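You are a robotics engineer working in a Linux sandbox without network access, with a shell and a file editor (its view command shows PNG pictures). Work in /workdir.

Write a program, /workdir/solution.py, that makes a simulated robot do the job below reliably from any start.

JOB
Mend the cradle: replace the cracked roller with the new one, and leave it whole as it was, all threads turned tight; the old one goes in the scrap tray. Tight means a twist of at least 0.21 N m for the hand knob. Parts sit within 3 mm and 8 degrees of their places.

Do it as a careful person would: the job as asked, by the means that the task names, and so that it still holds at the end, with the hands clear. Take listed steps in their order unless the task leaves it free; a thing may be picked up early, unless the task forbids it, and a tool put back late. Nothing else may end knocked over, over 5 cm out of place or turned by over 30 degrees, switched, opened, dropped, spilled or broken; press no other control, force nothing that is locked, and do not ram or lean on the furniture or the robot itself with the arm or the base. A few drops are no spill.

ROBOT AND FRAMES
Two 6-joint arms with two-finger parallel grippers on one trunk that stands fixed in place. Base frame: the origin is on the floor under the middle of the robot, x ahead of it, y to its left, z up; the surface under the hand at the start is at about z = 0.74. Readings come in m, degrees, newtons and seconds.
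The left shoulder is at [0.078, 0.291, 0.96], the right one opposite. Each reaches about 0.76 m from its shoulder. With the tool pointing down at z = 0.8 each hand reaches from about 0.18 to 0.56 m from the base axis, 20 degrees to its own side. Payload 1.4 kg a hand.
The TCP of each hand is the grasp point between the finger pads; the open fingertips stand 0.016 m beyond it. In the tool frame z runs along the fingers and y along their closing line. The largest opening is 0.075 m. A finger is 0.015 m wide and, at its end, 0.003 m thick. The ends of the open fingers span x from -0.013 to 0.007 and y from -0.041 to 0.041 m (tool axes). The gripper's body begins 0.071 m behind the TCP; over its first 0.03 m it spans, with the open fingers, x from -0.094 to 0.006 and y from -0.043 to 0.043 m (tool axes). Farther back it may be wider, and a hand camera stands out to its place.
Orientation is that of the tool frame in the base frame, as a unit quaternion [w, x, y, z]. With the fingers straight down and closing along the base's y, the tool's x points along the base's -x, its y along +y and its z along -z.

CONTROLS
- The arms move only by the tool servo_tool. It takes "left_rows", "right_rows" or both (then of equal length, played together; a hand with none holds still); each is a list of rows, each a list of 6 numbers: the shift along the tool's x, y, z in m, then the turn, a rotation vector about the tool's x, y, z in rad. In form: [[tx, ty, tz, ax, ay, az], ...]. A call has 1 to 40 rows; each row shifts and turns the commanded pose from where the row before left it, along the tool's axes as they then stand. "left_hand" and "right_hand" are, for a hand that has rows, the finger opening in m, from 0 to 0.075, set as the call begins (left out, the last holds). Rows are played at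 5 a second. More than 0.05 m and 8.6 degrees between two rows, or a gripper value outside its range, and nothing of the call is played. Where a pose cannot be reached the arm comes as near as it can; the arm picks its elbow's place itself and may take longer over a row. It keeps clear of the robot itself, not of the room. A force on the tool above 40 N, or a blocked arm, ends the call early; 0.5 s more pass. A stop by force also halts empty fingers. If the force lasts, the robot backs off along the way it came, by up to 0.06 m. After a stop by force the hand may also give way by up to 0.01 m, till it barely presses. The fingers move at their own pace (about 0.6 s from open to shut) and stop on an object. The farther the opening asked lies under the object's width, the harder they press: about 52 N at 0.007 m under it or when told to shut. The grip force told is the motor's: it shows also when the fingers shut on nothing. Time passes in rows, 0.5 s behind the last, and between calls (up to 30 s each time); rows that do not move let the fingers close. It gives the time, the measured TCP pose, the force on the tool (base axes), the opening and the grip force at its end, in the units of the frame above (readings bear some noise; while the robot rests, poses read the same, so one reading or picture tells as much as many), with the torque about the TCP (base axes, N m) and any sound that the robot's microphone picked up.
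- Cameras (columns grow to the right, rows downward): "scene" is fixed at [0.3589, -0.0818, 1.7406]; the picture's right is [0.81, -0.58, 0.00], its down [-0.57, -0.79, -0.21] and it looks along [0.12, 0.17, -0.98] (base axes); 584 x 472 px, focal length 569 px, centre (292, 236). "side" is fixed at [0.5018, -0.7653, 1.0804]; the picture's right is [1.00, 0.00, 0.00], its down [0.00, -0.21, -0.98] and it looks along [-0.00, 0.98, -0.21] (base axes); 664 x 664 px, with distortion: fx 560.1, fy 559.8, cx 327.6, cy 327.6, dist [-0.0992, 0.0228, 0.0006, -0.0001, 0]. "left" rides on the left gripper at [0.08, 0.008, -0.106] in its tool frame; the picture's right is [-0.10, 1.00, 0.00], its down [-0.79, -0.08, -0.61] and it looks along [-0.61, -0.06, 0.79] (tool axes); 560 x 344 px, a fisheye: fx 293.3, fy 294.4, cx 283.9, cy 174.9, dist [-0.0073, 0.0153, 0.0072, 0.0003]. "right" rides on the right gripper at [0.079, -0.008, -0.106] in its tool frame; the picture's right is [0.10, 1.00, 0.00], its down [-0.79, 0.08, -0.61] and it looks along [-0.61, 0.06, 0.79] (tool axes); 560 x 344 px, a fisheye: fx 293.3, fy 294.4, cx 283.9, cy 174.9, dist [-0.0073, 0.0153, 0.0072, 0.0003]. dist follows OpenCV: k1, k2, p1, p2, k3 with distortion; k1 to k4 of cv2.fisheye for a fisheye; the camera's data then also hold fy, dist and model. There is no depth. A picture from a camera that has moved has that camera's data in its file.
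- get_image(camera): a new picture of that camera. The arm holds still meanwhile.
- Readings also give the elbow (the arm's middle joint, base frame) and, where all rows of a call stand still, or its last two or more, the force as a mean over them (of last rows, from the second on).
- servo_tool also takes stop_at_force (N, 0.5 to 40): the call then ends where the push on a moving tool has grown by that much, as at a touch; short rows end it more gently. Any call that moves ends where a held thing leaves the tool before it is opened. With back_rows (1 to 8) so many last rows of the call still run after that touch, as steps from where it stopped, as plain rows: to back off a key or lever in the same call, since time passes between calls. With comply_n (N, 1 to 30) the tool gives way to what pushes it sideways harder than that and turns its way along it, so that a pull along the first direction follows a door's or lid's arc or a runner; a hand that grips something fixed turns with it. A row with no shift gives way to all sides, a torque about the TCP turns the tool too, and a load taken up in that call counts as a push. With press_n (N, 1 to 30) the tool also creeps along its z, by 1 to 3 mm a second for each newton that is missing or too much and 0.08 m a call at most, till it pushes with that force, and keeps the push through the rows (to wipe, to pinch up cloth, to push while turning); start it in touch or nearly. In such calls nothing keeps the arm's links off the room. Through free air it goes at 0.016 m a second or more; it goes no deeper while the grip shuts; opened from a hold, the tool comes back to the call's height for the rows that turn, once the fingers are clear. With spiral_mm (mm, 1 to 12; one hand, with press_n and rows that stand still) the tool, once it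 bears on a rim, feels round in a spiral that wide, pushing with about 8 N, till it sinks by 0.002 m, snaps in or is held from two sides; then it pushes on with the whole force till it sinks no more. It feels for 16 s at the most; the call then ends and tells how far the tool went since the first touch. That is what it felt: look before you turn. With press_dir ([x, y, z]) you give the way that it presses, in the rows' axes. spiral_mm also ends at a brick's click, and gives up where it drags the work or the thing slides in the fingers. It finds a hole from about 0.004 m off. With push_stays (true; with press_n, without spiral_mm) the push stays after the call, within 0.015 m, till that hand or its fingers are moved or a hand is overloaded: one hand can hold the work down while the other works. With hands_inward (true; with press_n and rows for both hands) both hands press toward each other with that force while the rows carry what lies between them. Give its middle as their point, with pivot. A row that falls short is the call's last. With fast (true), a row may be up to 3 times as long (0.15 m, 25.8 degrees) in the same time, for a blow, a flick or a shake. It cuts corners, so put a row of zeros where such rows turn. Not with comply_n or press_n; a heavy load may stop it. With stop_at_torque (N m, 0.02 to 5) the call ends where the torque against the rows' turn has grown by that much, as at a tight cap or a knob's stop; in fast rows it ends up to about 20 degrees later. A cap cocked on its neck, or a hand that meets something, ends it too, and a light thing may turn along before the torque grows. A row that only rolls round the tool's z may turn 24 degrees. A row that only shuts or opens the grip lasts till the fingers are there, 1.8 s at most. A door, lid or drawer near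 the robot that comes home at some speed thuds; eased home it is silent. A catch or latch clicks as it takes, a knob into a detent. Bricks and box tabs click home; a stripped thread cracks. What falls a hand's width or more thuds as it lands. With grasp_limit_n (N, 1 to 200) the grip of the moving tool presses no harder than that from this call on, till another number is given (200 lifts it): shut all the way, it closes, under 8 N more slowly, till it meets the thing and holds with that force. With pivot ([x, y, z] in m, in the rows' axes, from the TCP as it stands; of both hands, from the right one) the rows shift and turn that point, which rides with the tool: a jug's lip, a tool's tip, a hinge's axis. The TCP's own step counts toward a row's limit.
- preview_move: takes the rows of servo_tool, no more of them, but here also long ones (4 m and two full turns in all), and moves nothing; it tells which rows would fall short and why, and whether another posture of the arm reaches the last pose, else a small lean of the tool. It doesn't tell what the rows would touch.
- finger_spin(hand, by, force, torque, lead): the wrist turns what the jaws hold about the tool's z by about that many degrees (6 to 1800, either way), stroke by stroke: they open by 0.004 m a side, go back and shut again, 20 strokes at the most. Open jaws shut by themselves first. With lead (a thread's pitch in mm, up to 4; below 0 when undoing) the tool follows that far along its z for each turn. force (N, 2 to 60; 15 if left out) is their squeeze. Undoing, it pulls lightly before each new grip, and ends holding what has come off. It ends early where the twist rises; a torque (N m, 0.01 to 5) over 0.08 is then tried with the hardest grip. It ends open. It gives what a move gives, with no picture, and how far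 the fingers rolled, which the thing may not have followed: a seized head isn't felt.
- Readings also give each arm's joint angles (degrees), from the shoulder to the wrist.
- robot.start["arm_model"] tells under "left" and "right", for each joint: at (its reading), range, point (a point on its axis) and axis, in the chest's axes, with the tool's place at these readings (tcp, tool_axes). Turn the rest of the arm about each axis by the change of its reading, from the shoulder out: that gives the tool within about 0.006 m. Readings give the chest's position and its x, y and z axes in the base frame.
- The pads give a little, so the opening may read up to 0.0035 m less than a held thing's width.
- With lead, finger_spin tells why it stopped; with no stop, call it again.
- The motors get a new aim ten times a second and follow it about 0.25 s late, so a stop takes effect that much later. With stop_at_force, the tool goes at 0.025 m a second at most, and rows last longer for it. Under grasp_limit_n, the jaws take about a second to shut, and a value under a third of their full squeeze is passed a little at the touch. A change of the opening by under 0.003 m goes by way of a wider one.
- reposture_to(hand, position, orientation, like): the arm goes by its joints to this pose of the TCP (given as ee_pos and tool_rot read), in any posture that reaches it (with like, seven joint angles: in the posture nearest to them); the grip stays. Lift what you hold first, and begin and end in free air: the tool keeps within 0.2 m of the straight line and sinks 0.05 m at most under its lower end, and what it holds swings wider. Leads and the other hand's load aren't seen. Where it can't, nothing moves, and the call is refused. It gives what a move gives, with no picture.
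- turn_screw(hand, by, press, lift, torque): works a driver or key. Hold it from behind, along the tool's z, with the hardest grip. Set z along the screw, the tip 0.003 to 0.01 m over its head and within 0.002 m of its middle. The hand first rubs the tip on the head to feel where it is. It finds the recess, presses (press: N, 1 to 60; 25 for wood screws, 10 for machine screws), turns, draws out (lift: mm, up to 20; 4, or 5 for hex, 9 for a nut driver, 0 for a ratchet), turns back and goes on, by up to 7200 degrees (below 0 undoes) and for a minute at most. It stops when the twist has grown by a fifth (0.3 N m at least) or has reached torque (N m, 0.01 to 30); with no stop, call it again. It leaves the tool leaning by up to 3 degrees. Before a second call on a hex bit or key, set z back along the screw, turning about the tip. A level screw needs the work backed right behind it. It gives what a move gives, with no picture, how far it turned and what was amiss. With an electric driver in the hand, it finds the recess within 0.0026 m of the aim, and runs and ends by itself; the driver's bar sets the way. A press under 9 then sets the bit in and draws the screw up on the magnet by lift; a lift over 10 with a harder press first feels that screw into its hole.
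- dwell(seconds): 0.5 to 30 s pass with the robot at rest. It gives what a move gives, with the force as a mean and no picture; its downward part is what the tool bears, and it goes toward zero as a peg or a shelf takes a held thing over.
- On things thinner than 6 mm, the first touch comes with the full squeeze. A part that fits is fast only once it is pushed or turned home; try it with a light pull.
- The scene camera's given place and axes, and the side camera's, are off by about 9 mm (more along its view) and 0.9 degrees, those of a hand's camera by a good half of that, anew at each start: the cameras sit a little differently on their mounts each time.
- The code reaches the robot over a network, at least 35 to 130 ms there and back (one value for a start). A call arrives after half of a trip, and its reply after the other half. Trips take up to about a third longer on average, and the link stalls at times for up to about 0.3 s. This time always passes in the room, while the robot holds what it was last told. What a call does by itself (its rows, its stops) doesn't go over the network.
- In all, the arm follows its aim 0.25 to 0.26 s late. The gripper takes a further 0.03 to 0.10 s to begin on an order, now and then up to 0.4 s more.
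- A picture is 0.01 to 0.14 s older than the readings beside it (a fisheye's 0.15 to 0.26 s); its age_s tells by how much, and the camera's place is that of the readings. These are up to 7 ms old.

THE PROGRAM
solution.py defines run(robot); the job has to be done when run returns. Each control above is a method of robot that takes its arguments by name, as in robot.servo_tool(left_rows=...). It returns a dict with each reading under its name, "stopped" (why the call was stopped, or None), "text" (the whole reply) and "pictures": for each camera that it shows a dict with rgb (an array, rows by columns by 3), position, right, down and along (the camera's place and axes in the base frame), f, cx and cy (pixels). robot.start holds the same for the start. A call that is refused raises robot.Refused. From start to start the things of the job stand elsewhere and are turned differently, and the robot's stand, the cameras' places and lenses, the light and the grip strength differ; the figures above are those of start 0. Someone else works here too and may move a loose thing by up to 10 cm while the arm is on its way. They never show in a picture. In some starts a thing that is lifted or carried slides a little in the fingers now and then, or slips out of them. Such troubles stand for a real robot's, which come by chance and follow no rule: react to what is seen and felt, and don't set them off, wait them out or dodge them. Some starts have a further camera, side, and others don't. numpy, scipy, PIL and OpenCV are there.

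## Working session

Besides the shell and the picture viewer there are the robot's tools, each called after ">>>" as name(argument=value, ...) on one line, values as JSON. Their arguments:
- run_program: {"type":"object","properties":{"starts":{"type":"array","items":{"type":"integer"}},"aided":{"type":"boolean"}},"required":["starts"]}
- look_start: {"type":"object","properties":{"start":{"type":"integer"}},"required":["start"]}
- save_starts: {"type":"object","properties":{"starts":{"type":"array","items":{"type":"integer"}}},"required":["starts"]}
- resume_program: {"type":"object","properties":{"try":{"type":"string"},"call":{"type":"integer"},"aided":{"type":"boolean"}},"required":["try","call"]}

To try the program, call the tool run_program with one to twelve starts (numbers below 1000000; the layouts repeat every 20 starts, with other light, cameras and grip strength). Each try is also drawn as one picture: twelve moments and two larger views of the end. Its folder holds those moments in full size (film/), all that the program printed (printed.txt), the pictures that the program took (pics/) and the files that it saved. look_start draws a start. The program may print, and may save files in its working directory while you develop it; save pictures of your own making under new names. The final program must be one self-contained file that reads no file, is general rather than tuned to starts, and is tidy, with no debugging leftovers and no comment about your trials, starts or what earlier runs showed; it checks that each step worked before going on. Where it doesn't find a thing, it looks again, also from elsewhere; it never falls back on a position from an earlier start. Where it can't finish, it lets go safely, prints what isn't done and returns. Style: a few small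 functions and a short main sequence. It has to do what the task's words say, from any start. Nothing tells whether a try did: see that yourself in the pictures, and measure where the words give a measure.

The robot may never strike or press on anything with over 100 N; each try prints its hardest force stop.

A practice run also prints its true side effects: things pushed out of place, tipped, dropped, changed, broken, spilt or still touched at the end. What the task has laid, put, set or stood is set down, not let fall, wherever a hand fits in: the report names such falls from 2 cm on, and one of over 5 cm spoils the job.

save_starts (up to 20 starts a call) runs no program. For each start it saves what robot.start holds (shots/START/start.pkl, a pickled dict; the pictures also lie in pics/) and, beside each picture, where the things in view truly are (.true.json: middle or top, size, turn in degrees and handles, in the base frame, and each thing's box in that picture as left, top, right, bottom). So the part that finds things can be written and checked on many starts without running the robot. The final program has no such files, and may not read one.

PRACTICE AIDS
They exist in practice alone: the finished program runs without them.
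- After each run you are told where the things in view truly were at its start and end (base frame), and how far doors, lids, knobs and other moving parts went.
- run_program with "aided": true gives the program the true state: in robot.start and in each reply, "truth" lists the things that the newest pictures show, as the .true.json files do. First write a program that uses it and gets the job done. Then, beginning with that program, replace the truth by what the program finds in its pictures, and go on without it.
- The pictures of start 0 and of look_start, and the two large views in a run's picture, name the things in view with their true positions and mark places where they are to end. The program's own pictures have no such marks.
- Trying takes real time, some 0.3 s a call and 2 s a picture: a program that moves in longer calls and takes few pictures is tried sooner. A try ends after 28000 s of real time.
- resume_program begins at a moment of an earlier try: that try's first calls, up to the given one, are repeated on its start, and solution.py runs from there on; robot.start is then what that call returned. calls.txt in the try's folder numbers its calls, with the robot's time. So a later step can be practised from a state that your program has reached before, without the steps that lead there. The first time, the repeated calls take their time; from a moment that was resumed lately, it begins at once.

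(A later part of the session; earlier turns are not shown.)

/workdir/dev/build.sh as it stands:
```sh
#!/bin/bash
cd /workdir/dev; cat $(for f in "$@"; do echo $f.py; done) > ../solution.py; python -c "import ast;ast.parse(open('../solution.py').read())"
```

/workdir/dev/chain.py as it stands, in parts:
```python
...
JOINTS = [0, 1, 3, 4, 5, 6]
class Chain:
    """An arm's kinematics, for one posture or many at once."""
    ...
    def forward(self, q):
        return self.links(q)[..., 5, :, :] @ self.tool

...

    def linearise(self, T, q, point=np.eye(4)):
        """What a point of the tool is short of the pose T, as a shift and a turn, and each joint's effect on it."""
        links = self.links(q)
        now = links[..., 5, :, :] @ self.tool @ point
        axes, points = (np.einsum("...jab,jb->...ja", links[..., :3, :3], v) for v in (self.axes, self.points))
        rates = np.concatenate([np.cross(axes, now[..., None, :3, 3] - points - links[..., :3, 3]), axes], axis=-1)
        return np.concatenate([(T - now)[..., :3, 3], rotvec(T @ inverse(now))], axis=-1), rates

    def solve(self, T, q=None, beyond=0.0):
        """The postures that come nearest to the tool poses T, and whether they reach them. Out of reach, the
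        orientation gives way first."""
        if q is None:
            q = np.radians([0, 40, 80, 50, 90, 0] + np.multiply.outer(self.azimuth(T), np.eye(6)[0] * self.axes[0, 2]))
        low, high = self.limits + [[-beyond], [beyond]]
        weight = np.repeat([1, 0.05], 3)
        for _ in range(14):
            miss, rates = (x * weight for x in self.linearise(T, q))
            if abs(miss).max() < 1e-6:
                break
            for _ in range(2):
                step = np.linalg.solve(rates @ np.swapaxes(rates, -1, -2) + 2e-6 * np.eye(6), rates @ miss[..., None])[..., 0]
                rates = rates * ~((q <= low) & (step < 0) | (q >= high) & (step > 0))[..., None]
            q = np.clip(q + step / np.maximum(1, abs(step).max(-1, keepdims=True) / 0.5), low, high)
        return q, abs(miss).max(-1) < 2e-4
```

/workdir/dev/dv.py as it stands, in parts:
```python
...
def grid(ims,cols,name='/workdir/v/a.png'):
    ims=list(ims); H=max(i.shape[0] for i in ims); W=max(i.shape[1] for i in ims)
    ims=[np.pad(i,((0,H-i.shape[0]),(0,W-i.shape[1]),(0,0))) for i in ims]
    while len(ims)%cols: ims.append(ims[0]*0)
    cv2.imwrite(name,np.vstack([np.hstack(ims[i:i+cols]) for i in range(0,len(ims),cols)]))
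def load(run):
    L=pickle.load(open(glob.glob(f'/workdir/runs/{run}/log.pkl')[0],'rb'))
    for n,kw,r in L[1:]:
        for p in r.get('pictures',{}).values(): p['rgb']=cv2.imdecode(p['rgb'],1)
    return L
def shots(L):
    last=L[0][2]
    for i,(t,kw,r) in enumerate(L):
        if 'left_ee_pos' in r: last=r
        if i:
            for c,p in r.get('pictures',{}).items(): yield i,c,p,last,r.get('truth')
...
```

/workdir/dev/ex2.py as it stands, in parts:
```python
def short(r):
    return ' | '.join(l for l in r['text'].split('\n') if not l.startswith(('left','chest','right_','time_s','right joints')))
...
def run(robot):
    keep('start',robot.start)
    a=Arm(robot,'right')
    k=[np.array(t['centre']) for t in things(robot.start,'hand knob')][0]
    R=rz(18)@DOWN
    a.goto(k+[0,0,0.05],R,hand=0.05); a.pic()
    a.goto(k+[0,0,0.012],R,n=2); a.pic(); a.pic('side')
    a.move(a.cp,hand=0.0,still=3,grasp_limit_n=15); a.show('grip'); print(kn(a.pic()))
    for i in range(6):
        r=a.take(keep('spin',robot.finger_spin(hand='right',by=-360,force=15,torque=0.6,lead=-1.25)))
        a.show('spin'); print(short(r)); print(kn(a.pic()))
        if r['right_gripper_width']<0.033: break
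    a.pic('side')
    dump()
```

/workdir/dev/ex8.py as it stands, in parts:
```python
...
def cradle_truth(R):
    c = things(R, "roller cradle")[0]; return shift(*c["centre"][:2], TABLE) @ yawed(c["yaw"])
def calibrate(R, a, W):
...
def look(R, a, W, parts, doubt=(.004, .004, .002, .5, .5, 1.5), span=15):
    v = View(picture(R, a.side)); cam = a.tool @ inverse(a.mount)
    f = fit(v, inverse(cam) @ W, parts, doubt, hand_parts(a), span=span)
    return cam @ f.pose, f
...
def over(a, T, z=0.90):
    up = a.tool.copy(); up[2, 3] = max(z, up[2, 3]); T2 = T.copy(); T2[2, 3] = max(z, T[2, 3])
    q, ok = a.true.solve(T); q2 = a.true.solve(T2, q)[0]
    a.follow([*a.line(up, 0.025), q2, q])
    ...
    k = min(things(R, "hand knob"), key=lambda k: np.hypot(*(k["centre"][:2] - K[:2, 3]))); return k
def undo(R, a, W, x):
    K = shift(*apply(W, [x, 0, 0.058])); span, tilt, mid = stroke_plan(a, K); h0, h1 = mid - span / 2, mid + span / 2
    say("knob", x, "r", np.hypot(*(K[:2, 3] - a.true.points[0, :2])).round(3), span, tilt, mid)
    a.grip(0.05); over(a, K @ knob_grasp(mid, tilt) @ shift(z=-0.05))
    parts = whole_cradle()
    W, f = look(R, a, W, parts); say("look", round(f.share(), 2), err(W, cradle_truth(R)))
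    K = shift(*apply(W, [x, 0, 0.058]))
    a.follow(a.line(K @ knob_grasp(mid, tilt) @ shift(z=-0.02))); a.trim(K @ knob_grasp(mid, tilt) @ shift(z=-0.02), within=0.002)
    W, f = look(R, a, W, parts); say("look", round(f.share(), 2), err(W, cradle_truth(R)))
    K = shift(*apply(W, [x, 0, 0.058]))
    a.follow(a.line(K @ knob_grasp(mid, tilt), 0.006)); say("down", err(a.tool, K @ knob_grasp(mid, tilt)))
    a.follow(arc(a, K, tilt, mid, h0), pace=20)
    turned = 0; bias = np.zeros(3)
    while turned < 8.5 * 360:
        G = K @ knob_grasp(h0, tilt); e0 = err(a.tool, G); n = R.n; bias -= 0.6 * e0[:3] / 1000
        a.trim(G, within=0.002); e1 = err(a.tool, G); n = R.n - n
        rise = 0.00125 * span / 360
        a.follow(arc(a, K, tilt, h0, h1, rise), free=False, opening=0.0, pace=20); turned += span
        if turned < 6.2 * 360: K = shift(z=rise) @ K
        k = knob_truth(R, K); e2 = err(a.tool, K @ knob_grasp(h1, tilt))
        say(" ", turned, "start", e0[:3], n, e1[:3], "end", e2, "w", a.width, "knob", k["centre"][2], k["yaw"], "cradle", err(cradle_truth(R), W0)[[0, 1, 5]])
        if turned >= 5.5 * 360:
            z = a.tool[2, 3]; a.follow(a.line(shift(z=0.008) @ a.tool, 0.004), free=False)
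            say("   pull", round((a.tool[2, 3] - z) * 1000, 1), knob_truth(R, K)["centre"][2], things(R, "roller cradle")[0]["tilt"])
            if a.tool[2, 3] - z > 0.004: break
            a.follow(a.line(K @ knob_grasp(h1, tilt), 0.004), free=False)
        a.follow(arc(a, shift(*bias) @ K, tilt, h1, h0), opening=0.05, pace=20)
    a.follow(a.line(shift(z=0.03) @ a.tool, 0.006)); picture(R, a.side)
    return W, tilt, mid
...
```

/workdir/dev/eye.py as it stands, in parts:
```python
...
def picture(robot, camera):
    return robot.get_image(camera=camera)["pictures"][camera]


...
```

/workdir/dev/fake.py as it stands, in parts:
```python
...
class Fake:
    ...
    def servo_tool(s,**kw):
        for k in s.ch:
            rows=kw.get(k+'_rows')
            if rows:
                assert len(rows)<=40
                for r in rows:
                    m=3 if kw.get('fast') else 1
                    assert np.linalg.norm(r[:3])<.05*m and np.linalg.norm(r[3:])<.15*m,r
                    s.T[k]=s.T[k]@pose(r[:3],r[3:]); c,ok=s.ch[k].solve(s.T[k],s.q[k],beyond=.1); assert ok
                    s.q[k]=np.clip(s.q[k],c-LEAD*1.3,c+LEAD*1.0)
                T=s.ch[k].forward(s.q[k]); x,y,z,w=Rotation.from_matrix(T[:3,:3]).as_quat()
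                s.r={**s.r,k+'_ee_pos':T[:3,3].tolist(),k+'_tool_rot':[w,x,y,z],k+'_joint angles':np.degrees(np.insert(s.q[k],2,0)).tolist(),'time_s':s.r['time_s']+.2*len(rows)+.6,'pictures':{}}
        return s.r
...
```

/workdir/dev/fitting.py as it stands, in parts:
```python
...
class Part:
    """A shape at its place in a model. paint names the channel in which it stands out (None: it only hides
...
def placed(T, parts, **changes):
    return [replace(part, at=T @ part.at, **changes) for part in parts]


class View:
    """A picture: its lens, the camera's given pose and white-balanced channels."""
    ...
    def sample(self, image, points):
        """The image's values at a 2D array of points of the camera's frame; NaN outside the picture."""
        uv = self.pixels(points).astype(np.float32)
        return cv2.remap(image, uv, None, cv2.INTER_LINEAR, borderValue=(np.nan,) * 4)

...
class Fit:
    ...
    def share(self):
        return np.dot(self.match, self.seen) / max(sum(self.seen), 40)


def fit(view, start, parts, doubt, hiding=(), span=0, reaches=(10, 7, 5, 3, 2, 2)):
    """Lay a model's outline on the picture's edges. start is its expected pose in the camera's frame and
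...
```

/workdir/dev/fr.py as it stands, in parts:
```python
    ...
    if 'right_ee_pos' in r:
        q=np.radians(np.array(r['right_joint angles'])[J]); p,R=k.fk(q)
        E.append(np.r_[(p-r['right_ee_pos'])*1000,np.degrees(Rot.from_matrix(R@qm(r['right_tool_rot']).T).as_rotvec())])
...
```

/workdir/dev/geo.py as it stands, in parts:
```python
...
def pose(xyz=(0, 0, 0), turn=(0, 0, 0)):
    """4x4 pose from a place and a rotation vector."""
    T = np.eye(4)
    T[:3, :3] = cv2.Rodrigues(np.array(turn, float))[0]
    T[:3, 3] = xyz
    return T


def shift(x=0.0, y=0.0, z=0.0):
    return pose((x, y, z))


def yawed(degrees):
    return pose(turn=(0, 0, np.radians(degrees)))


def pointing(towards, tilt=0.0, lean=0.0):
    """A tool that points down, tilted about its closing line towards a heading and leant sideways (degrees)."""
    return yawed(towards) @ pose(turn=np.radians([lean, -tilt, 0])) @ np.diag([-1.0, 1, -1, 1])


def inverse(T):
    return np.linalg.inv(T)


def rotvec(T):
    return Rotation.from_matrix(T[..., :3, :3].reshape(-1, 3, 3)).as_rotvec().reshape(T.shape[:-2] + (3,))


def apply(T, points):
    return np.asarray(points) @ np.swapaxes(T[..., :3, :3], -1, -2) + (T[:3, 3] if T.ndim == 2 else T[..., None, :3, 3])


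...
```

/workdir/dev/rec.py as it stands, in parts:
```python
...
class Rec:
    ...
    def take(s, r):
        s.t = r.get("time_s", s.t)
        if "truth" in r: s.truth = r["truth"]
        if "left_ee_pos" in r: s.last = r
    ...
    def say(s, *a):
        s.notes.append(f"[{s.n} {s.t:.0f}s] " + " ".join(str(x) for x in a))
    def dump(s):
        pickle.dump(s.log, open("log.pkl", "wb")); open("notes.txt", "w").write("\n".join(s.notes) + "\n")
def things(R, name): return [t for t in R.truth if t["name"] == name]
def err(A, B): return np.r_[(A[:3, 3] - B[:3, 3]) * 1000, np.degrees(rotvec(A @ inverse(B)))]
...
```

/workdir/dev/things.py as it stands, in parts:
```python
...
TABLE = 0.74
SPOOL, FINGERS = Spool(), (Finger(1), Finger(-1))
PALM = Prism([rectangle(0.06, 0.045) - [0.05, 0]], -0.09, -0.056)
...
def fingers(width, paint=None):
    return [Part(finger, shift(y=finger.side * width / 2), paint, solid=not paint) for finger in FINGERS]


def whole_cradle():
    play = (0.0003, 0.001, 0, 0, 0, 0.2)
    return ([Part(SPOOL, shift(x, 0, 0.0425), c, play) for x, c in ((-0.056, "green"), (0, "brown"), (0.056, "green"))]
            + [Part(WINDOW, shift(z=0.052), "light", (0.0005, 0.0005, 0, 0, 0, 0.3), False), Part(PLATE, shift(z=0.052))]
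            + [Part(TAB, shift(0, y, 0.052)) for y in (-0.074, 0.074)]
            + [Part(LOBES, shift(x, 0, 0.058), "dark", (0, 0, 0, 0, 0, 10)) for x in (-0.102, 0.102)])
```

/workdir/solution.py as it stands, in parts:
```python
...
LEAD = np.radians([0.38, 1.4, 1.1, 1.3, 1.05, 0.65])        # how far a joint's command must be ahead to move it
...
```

View /workdir/v/a.png

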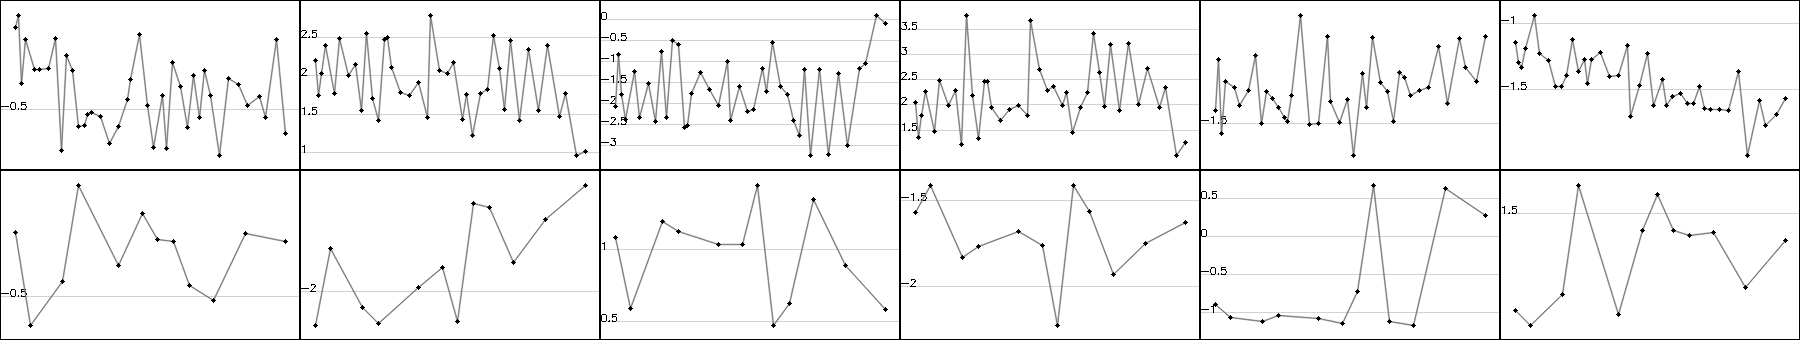

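```bash
cd /workdir/dev; cat > arm.py <<'E'

# ------------------------------------------------------------------ moving a soft arm

BACKLASH = np.radians([0.22, 0.11, 0.06, 0.14, 0.15, 0.08])  # how far a moving joint trails its own reading
RUN_UP = np.radians([0.5, 1.3, -1.5, 0.8, 0.8, 1.0])         # the joints' last stretch in every landing
OPEN = 0.075


class Arm:
    """An arm whose joints trail their command and read a few degrees off. `told` is the arm as it reads and
    `true` the arm as its camera shows it to be; `aim` is the commanded posture and `q` the one that is read."""

    def __init__(self, robot, side):
        self.robot, self.side = robot, side
        self.told, self.true = Chain(robot.start, side), Chain(robot.start, side)
        self.read(robot.start)
        self.aim, self.offset = self.q, np.zeros(6)
        self.opening, self.mount, self.load = OPEN, None, None

    def read(self, reply):
        w, x, y, z = reply[self.side + "_tool_rot"]
        self.reading = pose(reply[self.side + "_ee_pos"], Rotation.from_quat([x, y, z, w]).as_rotvec())
        q = np.radians(reply[self.side + "_joint angles"])[JOINTS]
        self.q = q + self.told.step(self.reading, q, damping=0.25)
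        self.width, self.stopped = reply[self.side + "_gripper_width"], reply.get("stopped")
        self.torque = np.array(reply[self.side + "_wrist_torque"])

    @property
    def lead(self):
        """How far each joint's command has to be ahead to move it; the shoulder's grows with its load."""
        reach = np.linalg.norm((apply(self.reading, [-0.04, 0, -0.13]) - self.told.points[0])[:2])
        return np.radians([0.4, 0.4 + 2.9 * reach, 1.1, 1.3, 1.05, 1.0])

    @property
    def slack(self):
        return np.clip(self.aim - self.offset - self.q, -self.lead, self.lead)

    @property
    def posture(self):
        return self.q - BACKLASH * self.slack / self.lead

    @property
    def tool(self):
        return self.true.forward(self.posture)

    def rows(self, before, after, pace):
        for count in range(1, 400):
            poses = self.told.forward(np.linspace(before, after, count + 1))
            steps = inverse(poses[:-1]) @ poses[1:]
            rows = np.c_[steps[:, :3, 3], rotvec(steps)]
            if (np.linalg.norm(rows.reshape(-1, 2, 3), axis=2) < [0.04, np.radians(pace)]).all():
                return rows.round(7).tolist()

    def play(self, aims, opening=None, pace=8.0, **options):
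        """Command these postures in turn, at up to pace degrees a row; False if a call was cut short."""
        rows = [row for before, aim in zip([self.aim, *aims], aims) for row in self.rows(before, aim, pace)]
        if opening is not None:
            self.opening = options[self.side + "_hand"] = opening
        if pace > 8.5:
            options["fast"] = True
        for first in range(0, len(rows), 40):
            self.read(self.robot.servo_tool(**{self.side + "_rows": rows[first:first + 40]}, **options))
            if self.stopped:
                self.aim = self.q
                return False
        self.aim = aims[-1]
        return True

    def follow(self, postures, **options):
        """Go through these postures with each joint's command ahead by its friction."""
        lead, slack, aims = self.lead, self.slack, [self.aim] * ("opening" in options)
        for index, (before, after) in enumerate(zip([self.posture, *postures], postures)):
            slack = np.clip(slack + 30 * (after - before), -lead, lead)
            aims += [posture + self.offset + slack * (1 + BACKLASH / lead) for posture in (before, after)[index > 0:]]
        return self.play(aims, **options)

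    def postures(self, poses, near=None):
        """The postures for a path of tool poses, each next to the one before."""
        return list(accumulate(poses, lambda q, T: self.true.solve(T, q, beyond=0.03)[0],
                               initial=self.q if near is None else near))[1:]

    def line(self, T, step=0.012):
        """The postures on a straight line to the tool pose T."""
        start = self.tool
        way, turn = T[:3, 3] - start[:3, 3], rotvec(inverse(start) @ T)
        count = int(max(np.linalg.norm(way) / step, np.linalg.norm(turn) / 0.1)) + 1
        return self.postures([shift(*way * s) @ start @ pose(turn=turn * s) for s in np.arange(1, count + 1) / count])

    def land(self, T, via=(), within=0.002, tries=3, **options):
        """Come to the tool pose T in free air. The joints always come in the same way, from a little above, so
        what friction then leaves over is the same each time, and is learnt."""
        goal = self.postures([T], via[-1] if len(via) else None)[0]
        for _ in range(tries):
            if not self.follow([*via, *(goal - RUN_UP * rest for rest in (1, 1, 0.5, 0.15, 0, 0))], **options):
                return False
            self.offset = self.offset + 0.6 * self.true.step(T, self.posture, damping=0.02)
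            if np.linalg.norm((self.tool - T)[:3, 3]) < within:
                return True
            via, options = (), {}
        return False

    def grip(self, opening):
        self.play([self.aim] * 2, opening)

E
python - <<'E'
s=open('chain.py').read()
s=s.replace('''    def linearise(self, T, q, point=np.eye(4)):
        """What a point of the tool is short of the pose T, as a shift and a turn, and each joint's effect on it."""
        links = self.links(q)
        now = links[..., 5, :, :] @ self.tool @ point
''','''    def linearise(self, T, q):
        """What the tool is short of the pose T, as a shift and a turn, and each joint's effect on the tool."""
        links = self.links(q)
        now = links[..., 5, :, :] @ self.tool
''')
s=s.replace('''    def solve(self, T, q=None, beyond=0.0):''','''    def step(self, T, q, damping):
        """The small change of the posture q that brings the tool nearer to the pose T."""
        miss, rates = (x * np.repeat([1, 0.2], 3) for x in self.linearise(T, q))
        return np.linalg.solve(rates @ rates.T + damping ** 2 * np.eye(6), rates @ miss)

    def solve(self, T, q=None, beyond=0.0):''')
open('chain.py','w').write(s)
s=open('fake.py').read()
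s=s.replace("c-LEAD*1.3,c+LEAD*1.0","c-np.radians([.4,2,1,1.5,1,1]),c+np.radians([.5,1.6,1.2,1.2,1.1,1])")
open('fake.py','w').write(s)
E
cat > res.py <<'E'

def resumed(R, run, call):
    """arms as they stood after that call of that run"""
    L = pickle.load(open(f"/workdir/runs/{run}/log.pkl", "rb")); R.start = L[0][2]; arms = {}
    for s in ("left", "right"):
        a = arms[s] = Arm(R, s); C = a.reading; c = a.q
        for n, kw, r in L[1:call + 1]:
            if s + "_ee_pos" in r: a.read(r); R.take(r)
            for row in kw.get(s + "_rows", []): C = C @ pose(row[:3], row[3:]); c = a.told.solve(C, c, beyond=1)[0]
            if r.get("stopped") and kw.get(s + "_rows"): C = a.reading; c = a.q
        a.aim = c
    R.log = L[:call + 1]; R.n = call
    return arms
E
python - <<'E'
s=open('/workdir/dev/ex8.py').read()
lib=s[:s.index('def undo(')]
open('/workdir/dev/exl.py','w').write(lib)
E
cat > ex10.py <<'E'

def T_of(t, z=None):
    return shift(*t["centre"][:2], t["centre"][2] if z is None else z) @ yawed(t["yaw"])
def show(R, name): return [(t["centre"], t["yaw"], t["tilt"]) for t in things(R, name)]
def job(R):
    arms = resumed(R, "009_start6", 139); a = arms["right"]; W = cradle_truth(R)
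    a.grip(OPEN); up = a.tool.copy(); up[2, 3] = 0.95; a.follow(a.line(up, 0.03))
    calibrate(R, a, W)
    G = shift(0, -0.074, 0.058 + 0.005 + 0.016) @ pointing(0)
    a.grip(0.025); over(a, W @ G @ shift(z=-0.05)); a.land(W @ G @ shift(z=-0.03))
    W, f = look(R, a, W, whole_cradle()[:-2]); say("look", f.share(), err(W, cradle_truth(R)))
    for k in range(3):
        ok = a.land(W @ G, a.line(W @ G @ shift(z=-0.01)) if k == 0 else (), tries=1); say("land", err(a.tool, W @ G), np.degrees(a.offset))
    picture(R, "right"); a.grip(0); say("grip", a.width, err(a.tool, W @ G)); picture(R, "right")
    for dz in (0.01, 0.02, 0.035, 0.06):
        a.follow(a.line(shift(z=dz) @ W @ G, 0.004)); say("lift", dz, err(a.tool, shift(z=dz) @ W @ G), show(R, "keeper frame"), show(R, "roller cradle"), a.width); picture(R, "right")
    S = shift(0.5, -0.465, TABLE - 0.052) @ yawed(-90)
    a.follow(a.line(shift(z=0.11) @ S @ G, 0.025)); picture(R, "right"); say(show(R, "keeper frame"))
    a.land(shift(z=0.012) @ S @ G, a.line(shift(z=0.02) @ S @ G)); say("above", show(R, "keeper frame"))
    a.follow(a.line(shift(z=-0.003) @ S @ G, 0.004)); say("down", err(a.tool, S @ G), show(R, "keeper frame"))
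    a.grip(0.025); a.follow(a.line(a.tool @ shift(z=-0.05))); say("laid", show(R, "keeper frame")); picture(R, "right")
    a.grip(OPEN)
    for x, y, h, t, d in ((0, 0, 18, 0, .07), (0, .07, 18, 0, .03), (0, -.05, 18, 0, .03), (.1, 0, -72, 0, .03), (0, 0, -72, 0, .06), (-.1, 0, 60, 10, .03), (0, .07, 18, 25, .03)):
        T = shift(*apply(W, [x, y, 0.07])) @ pointing(h, t) @ shift(z=-d); over(a, T, 0.87); a.play([a.aim] * 2); picture(R, "right")
    up = a.tool.copy(); up[2, 3] = 0.92; a.follow(a.line(up, 0.03))
    pickle.dump((a.true.rest, a.true.base, a.mount, a.offset), open("cal.pkl", "wb"))
E
./build.sh head geo chain arm shapes fitting things eye rec res exl ex10
```

```text
(no output)
```

>>> resume_program(try="runs/009_start6", call=139, aided=true)

```text
start 6: the program ran to its end; ended at 450 s after 72 calls; force stops 6, the hardest at 46 N; side effects: none; picture: runs/011_start6/film.png
truly, at the start (base frame, m): roller cradle middle [0.428, -0.221, 0.775], turned -72.0 degrees; roller middle [0.41, -0.168, 0.782], turned -72.0 degrees; roller middle [0.329, -0.448, 0.764], turned 102.0 degrees; roller middle [0.445, -0.274, 0.782], turned -72.0 degrees; keeper frame middle [0.428, -0.221, 0.807], turned -72.0 degrees; hand knob middle [0.396, -0.124, 0.806], turned -72.0 degrees; hand knob middle [0.459, -0.318, 0.806], turned -72.0 degrees; cracked roller middle [0.428, -0.221, 0.782], turned -72.0 degrees; turn scrap top [0.307, 0.029, 0.744], turned -112.0 degrees; scrap tray middle [0.307, 0.029, 0.757], turned -112.0 degrees; spares tray middle [0.376, -0.648, 0.746], turned -103.0 degrees; roller leaflet middle [0.683, -0.301, 0.873], turned -87.0 degrees
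truly, at the end (base frame, m): roller cradle middle [0.425, -0.22, 0.775], turned -76.0 degrees; roller middle [0.412, -0.166, 0.782], turned -76.0 degrees; roller middle [0.324, -0.425, 0.764], turned 102.0 degrees; roller middle [0.437, -0.274, 0.782], turned -76.0 degrees; keeper frame middle [0.487, -0.469, 0.755], turned -94.0 degrees; hand knob middle [0.301, -0.281, 0.748], turned 9.0 degrees; hand knob middle [0.268, -0.252, 0.748], turned 99.0 degrees; cracked roller middle [0.425, -0.22, 0.782], turned -76.0 degrees; turn scrap top [0.307, 0.029, 0.744], turned -112.0 degrees; roller leaflet middle [0.683, -0.301, 0.873], turned -87.0 degrees; scrap tray middle [0.307, 0.029, 0.757], turned -112.0 degrees
```

```bash
cd /workdir/runs; cut -c1-250 011*/notes.txt; ls 011*/pics | tr '\n' ' '
```

```text
[159 374s] calib right [0.77 0.86 0.79 0.7  0.69 0.78] 2.2 [-3.44  0.62 -1.82  0.32  1.08 -1.84] [ 17.19 -27.55   4.53]
[165 385s] look 0.9504950495049505 [ 1.62 -1.31 -0.52  0.32  0.25  3.93]
[166 388s] land [ 0.28 -3.08  0.62  0.14 -0.21 -0.37] [-1.43 -0.88  0.68 -0.83 -3.7   0.14]
[167 390s] land [ 0.22 -1.59  0.74  0.15  0.09 -0.02] [-1.19 -0.85  0.75 -0.98 -3.61  0.36]
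[168 392s] land [-0.23 -0.78 -0.21 -0.13  0.01 -0.06] [-1.15 -0.83  0.71 -0.97 -3.69  0.37]
[170 393s] grip 0.0079 [-0.11 -0.71 -0.33 -0.28  0.36 -0.08]
[172 394s] lift 0.01 [-2.35  0.35 -5.72 -0.46  0.65  0.18] [([0.424, -0.219, 0.811], -76.0, 1)] [([0.425, -0.22, 0.775], -76.0, 0)] 0.0079
[174 396s] lift 0.02 [-1.79  0.17 -5.6  -0.5   0.73  0.28] [([0.425, -0.219, 0.821], -76.0, 1)] [([0.425, -0.22, 0.775], -76.0, 0)] 0.0079
[176 398s] lift 0.035 [-9.08 -0.22 -6.37 -0.7   2.25  0.73] [([0.416, -0.22, 0.833], -76.0, 2)] [([0.425, -0.22, 0.775], -76.0, 0)] 0.0079
[178 401s] lift 0.06 [-7.64  0.86 -6.05 -0.76  2.33 -0.46] [([0.418, -0.221, 0.859], -77.0, 2)] [([0.425, -0.22, 0.775], -76.0, 0)] 0.0079
[181 404s] [([0.482, -0.465, 0.874], -94.0, 1)]
[184 412s] above [([0.48, -0.469, 0.766], -94.0, 1)]
[185 413s] down [ 0.86 -0.47  1.87 -0.03 -0.42 -0.14] [([0.482, -0.468, 0.756], -94.0, 0)]
[187 416s] laid [([0.487, -0.469, 0.755], -94.0, 0)]
179_right.json 179_right.png 182_right.json 182_right.png 185_right.json 185_right.png 189_right.json 189_right.png 192_right.json 192_right.png 195_right.json 195_right.png 201_right.json 201_right.png 206_right.json 206_right.png 208_right.json 208_right.png 210_right.json 210_right.png 212_right.json 212_right.png 214_right.json 214_right.png 216_right.json 216_right.png 218_right.json 218_right.png 226_right.json 226_right.png 230_right.json 230_right.png 233_right.json 233_right.png 236_right.json 236_right.png 240_right.json 240_right.png 243_right.json 243_right.png 246_right.json 246_right.png 249_right.json 249_right.png 
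```

```bash
cd /workdir/runs; sed -n '128,142p' 009_start6/calls.txt | cut -c1-150; wc -l 009_start6/calls.txt 011_start6/calls.txt; sed -n '128,146p' 011_start6/calls.txt | cut -c1-150; cd ../dev; cat > /tmp/a.py <<'E'
exec(open('/workdir/dev/dv.py').read())
L=load('011_start6'); S=[s for s in shots(L) if s[0]>139]
for i in (139,140,141): print(i,L[i][0],L[i][2].get('right_ee_pos'),L[i][2].get('time_s'))
print([s[0] for s in S])
grid([s[2]['rgb'][...,::-1] for s in S[7:]],3)
E
python /tmp/a.py
```

```text
128 333.7 s servo_tool
129 336.0 s servo_tool
130 336.1 s get_image
131 340.5 s servo_tool
132 341.9 s servo_tool
133 343.4 s servo_tool
134 344.7 s servo_tool
135 346.1 s servo_tool
136 346.2 s get_image
137 347.4 s servo_tool
138 348.6 s servo_tool
139 351.0 s servo_tool
140 351.1 s get_image
 140 009_start6/calls.txt
 211 011_start6/calls.txt
 351 total
128 331.0 s servo_tool
129 333.4 s servo_tool
130 333.5 s get_image
131 338.0 s servo_tool
132 339.4 s servo_tool
133 340.8 s servo_tool
134 342.1 s servo_tool
135 343.5 s servo_tool
136 343.6 s get_image
137 346.3 s servo_tool
138 347.5 s servo_tool
139 349.9 s servo_tool
140 351.6 s servo_tool
141 353.2 s servo_tool
142 355.2 s servo_tool
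143 356.2 s servo_tool
144 356.2 s get_image
145 358.6 s servo_tool
146 359.6 s servo_tool
139 servo_tool [0.2966, -0.23, 0.8472] 351.0
140 servo_tool [0.2978, -0.2325, 0.8492] 351.6
141 servo_tool [0.301, -0.2263, 0.9459] 353.2
[144, 147, 150, 153, 156, 159, 165, 169, 171, 173, 175, 177, 179, 181, 188, 192, 195, 198, 201, 204, 207, 210]
```

View /workdir/v/a.png

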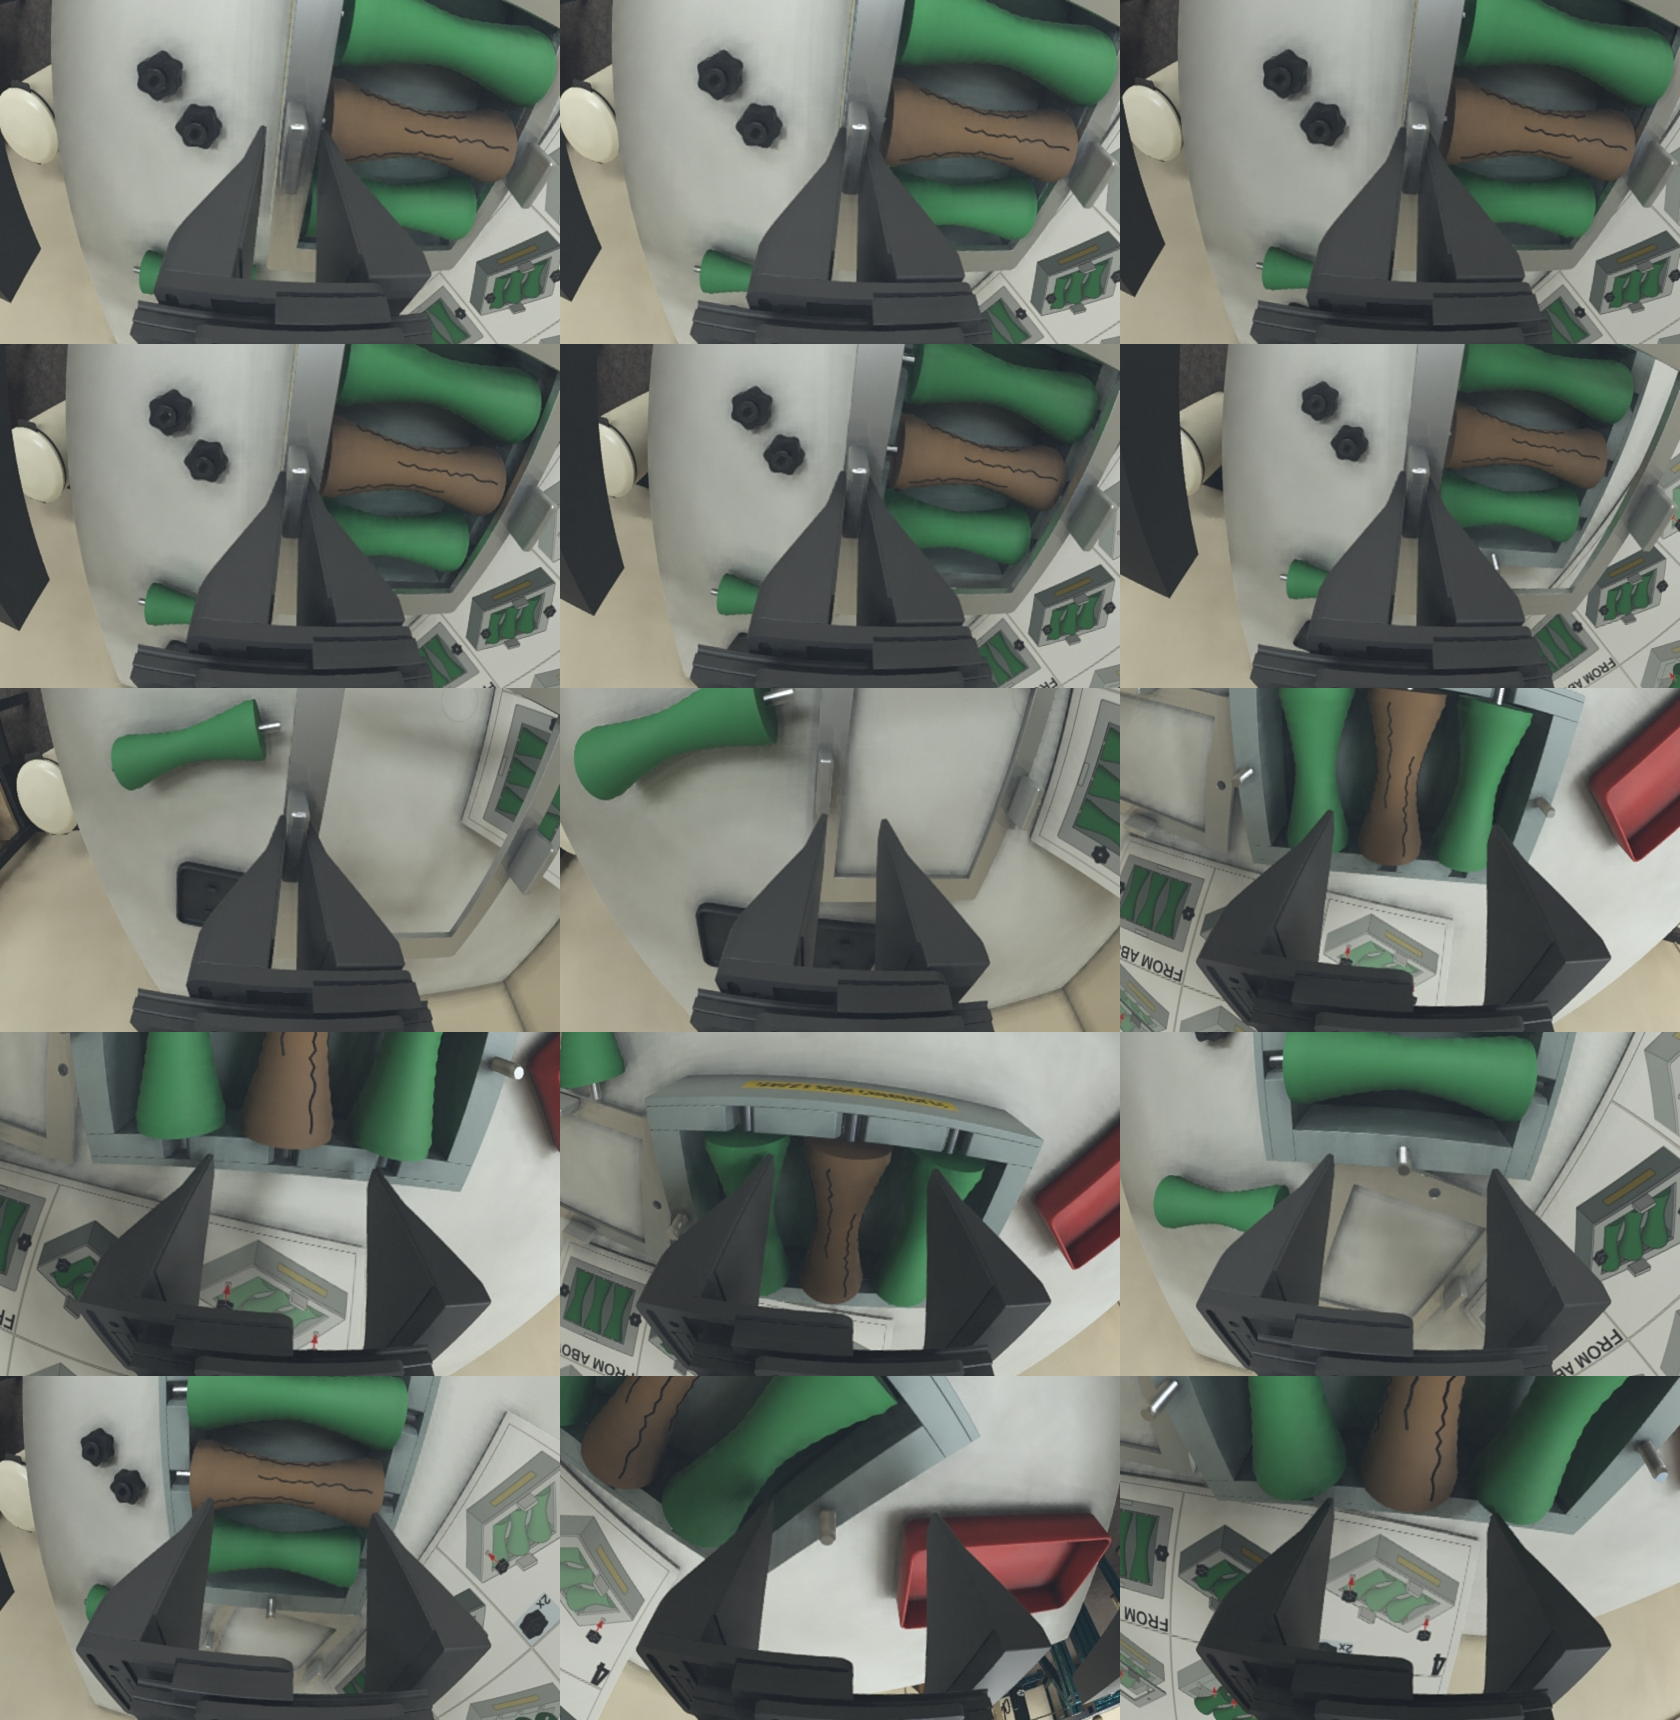

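```bash
cd /workdir/dev; cat > /tmp/a.py <<'E'
exec(open('/workdir/dev/dv.py').read())
L=load('011_start6'); S={s[0]:s for s in shots(L) if s[0]>139}
print([(t['centre'],t['tilt'],t['size']) for t in S[169][4] if t['name'] in('hand knob','keeper frame')],[(t['centre'],t['tilt'],t['size']) for t in S[188][4] if t['name'] in('keeper frame')])
rest,base,m,off=pickle.load(open('../runs/011_start6/cal.pkl','rb')); ch=Chain(L[0][2],'right'); ch2=Chain(L[0][2],'right'); ch2.rest,ch2.base=rest,base
W=shift(.425,-.22,.74)@yawed(-76); ims=[]
parts=[p for p in whole_cradle() if p.shape is SPOOL]
for i,box in((198,(-.12,.12,-.095,-.04)),(195,(-.12,.12,.04,.095)),(204,(-.12,.12,-.095,-.04)),(192,(-.12,.12,.04,.095))):
    s=S[i]; v=View(s[2]); q=np.radians(s[3]['right_joint angles'])[JOINTS]; T=ch2.forward(q)
    hid=placed(m,fingers(s[3]['right_gripper_width'])+[Part(PALM,np.eye(4))])
    f=fit(v,m@inverse(T)@W,parts,(.01,.01,.002,.5,.5,5),hid,span=30); print(f.share())
    X,Y=np.meshgrid(np.arange(box[0],box[1],1/6000),np.arange(box[3],box[2],-1/6000))
    im=np.nan_to_num(v.sample(s[2]['rgb'].astype(np.float32),apply(f.pose,np.dstack([X,Y,X*0+.052]))))[...,::-1]; im=(255*(im/255)**.7).astype(np.uint8).copy()
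    for x in np.arange(-.12,.121,.01): cv2.line(im,(int((x-box[0])*6000),0),(int((x-box[0])*6000),8),(0,0,255)); cv2.putText(im,'%d'%round(x*1000),(int((x-box[0])*6000)-8,20),0,.35,(0,0,255))
    for y in np.arange(-.09,.091,.01): cv2.line(im,(0,int((box[3]-y)*6000)),(10,int((box[3]-y)*6000)),(0,0,255)); cv2.putText(im,'%d'%round(y*1000),(12,int((box[3]-y)*6000)+4),0,.35,(0,0,255))
    ims.append(im)
ims.append(cv2.resize((255*(S[169][2]['rgb'][40:160,110:290,::-1]/255)**.5).astype(np.uint8),None,fx=2.7,fy=2.7,interpolation=cv2.INTER_CUBIC))
grid(ims,1)
E
python /tmp/a.py
```

```text
[([0.425, -0.221, 0.807], 0, [0.228, 0.16, 0.03]), ([0.301, -0.281, 0.748], 180, [0.032, 0.032, 0.016]), ([0.268, -0.252, 0.748], 180, [0.032, 0.032, 0.016])] [([0.487, -0.469, 0.755], 0, [0.228, 0.16, 0.03])]
0.43455497382198954
0.8636363636363636
0.9362745098039216
0.8634361233480177
```

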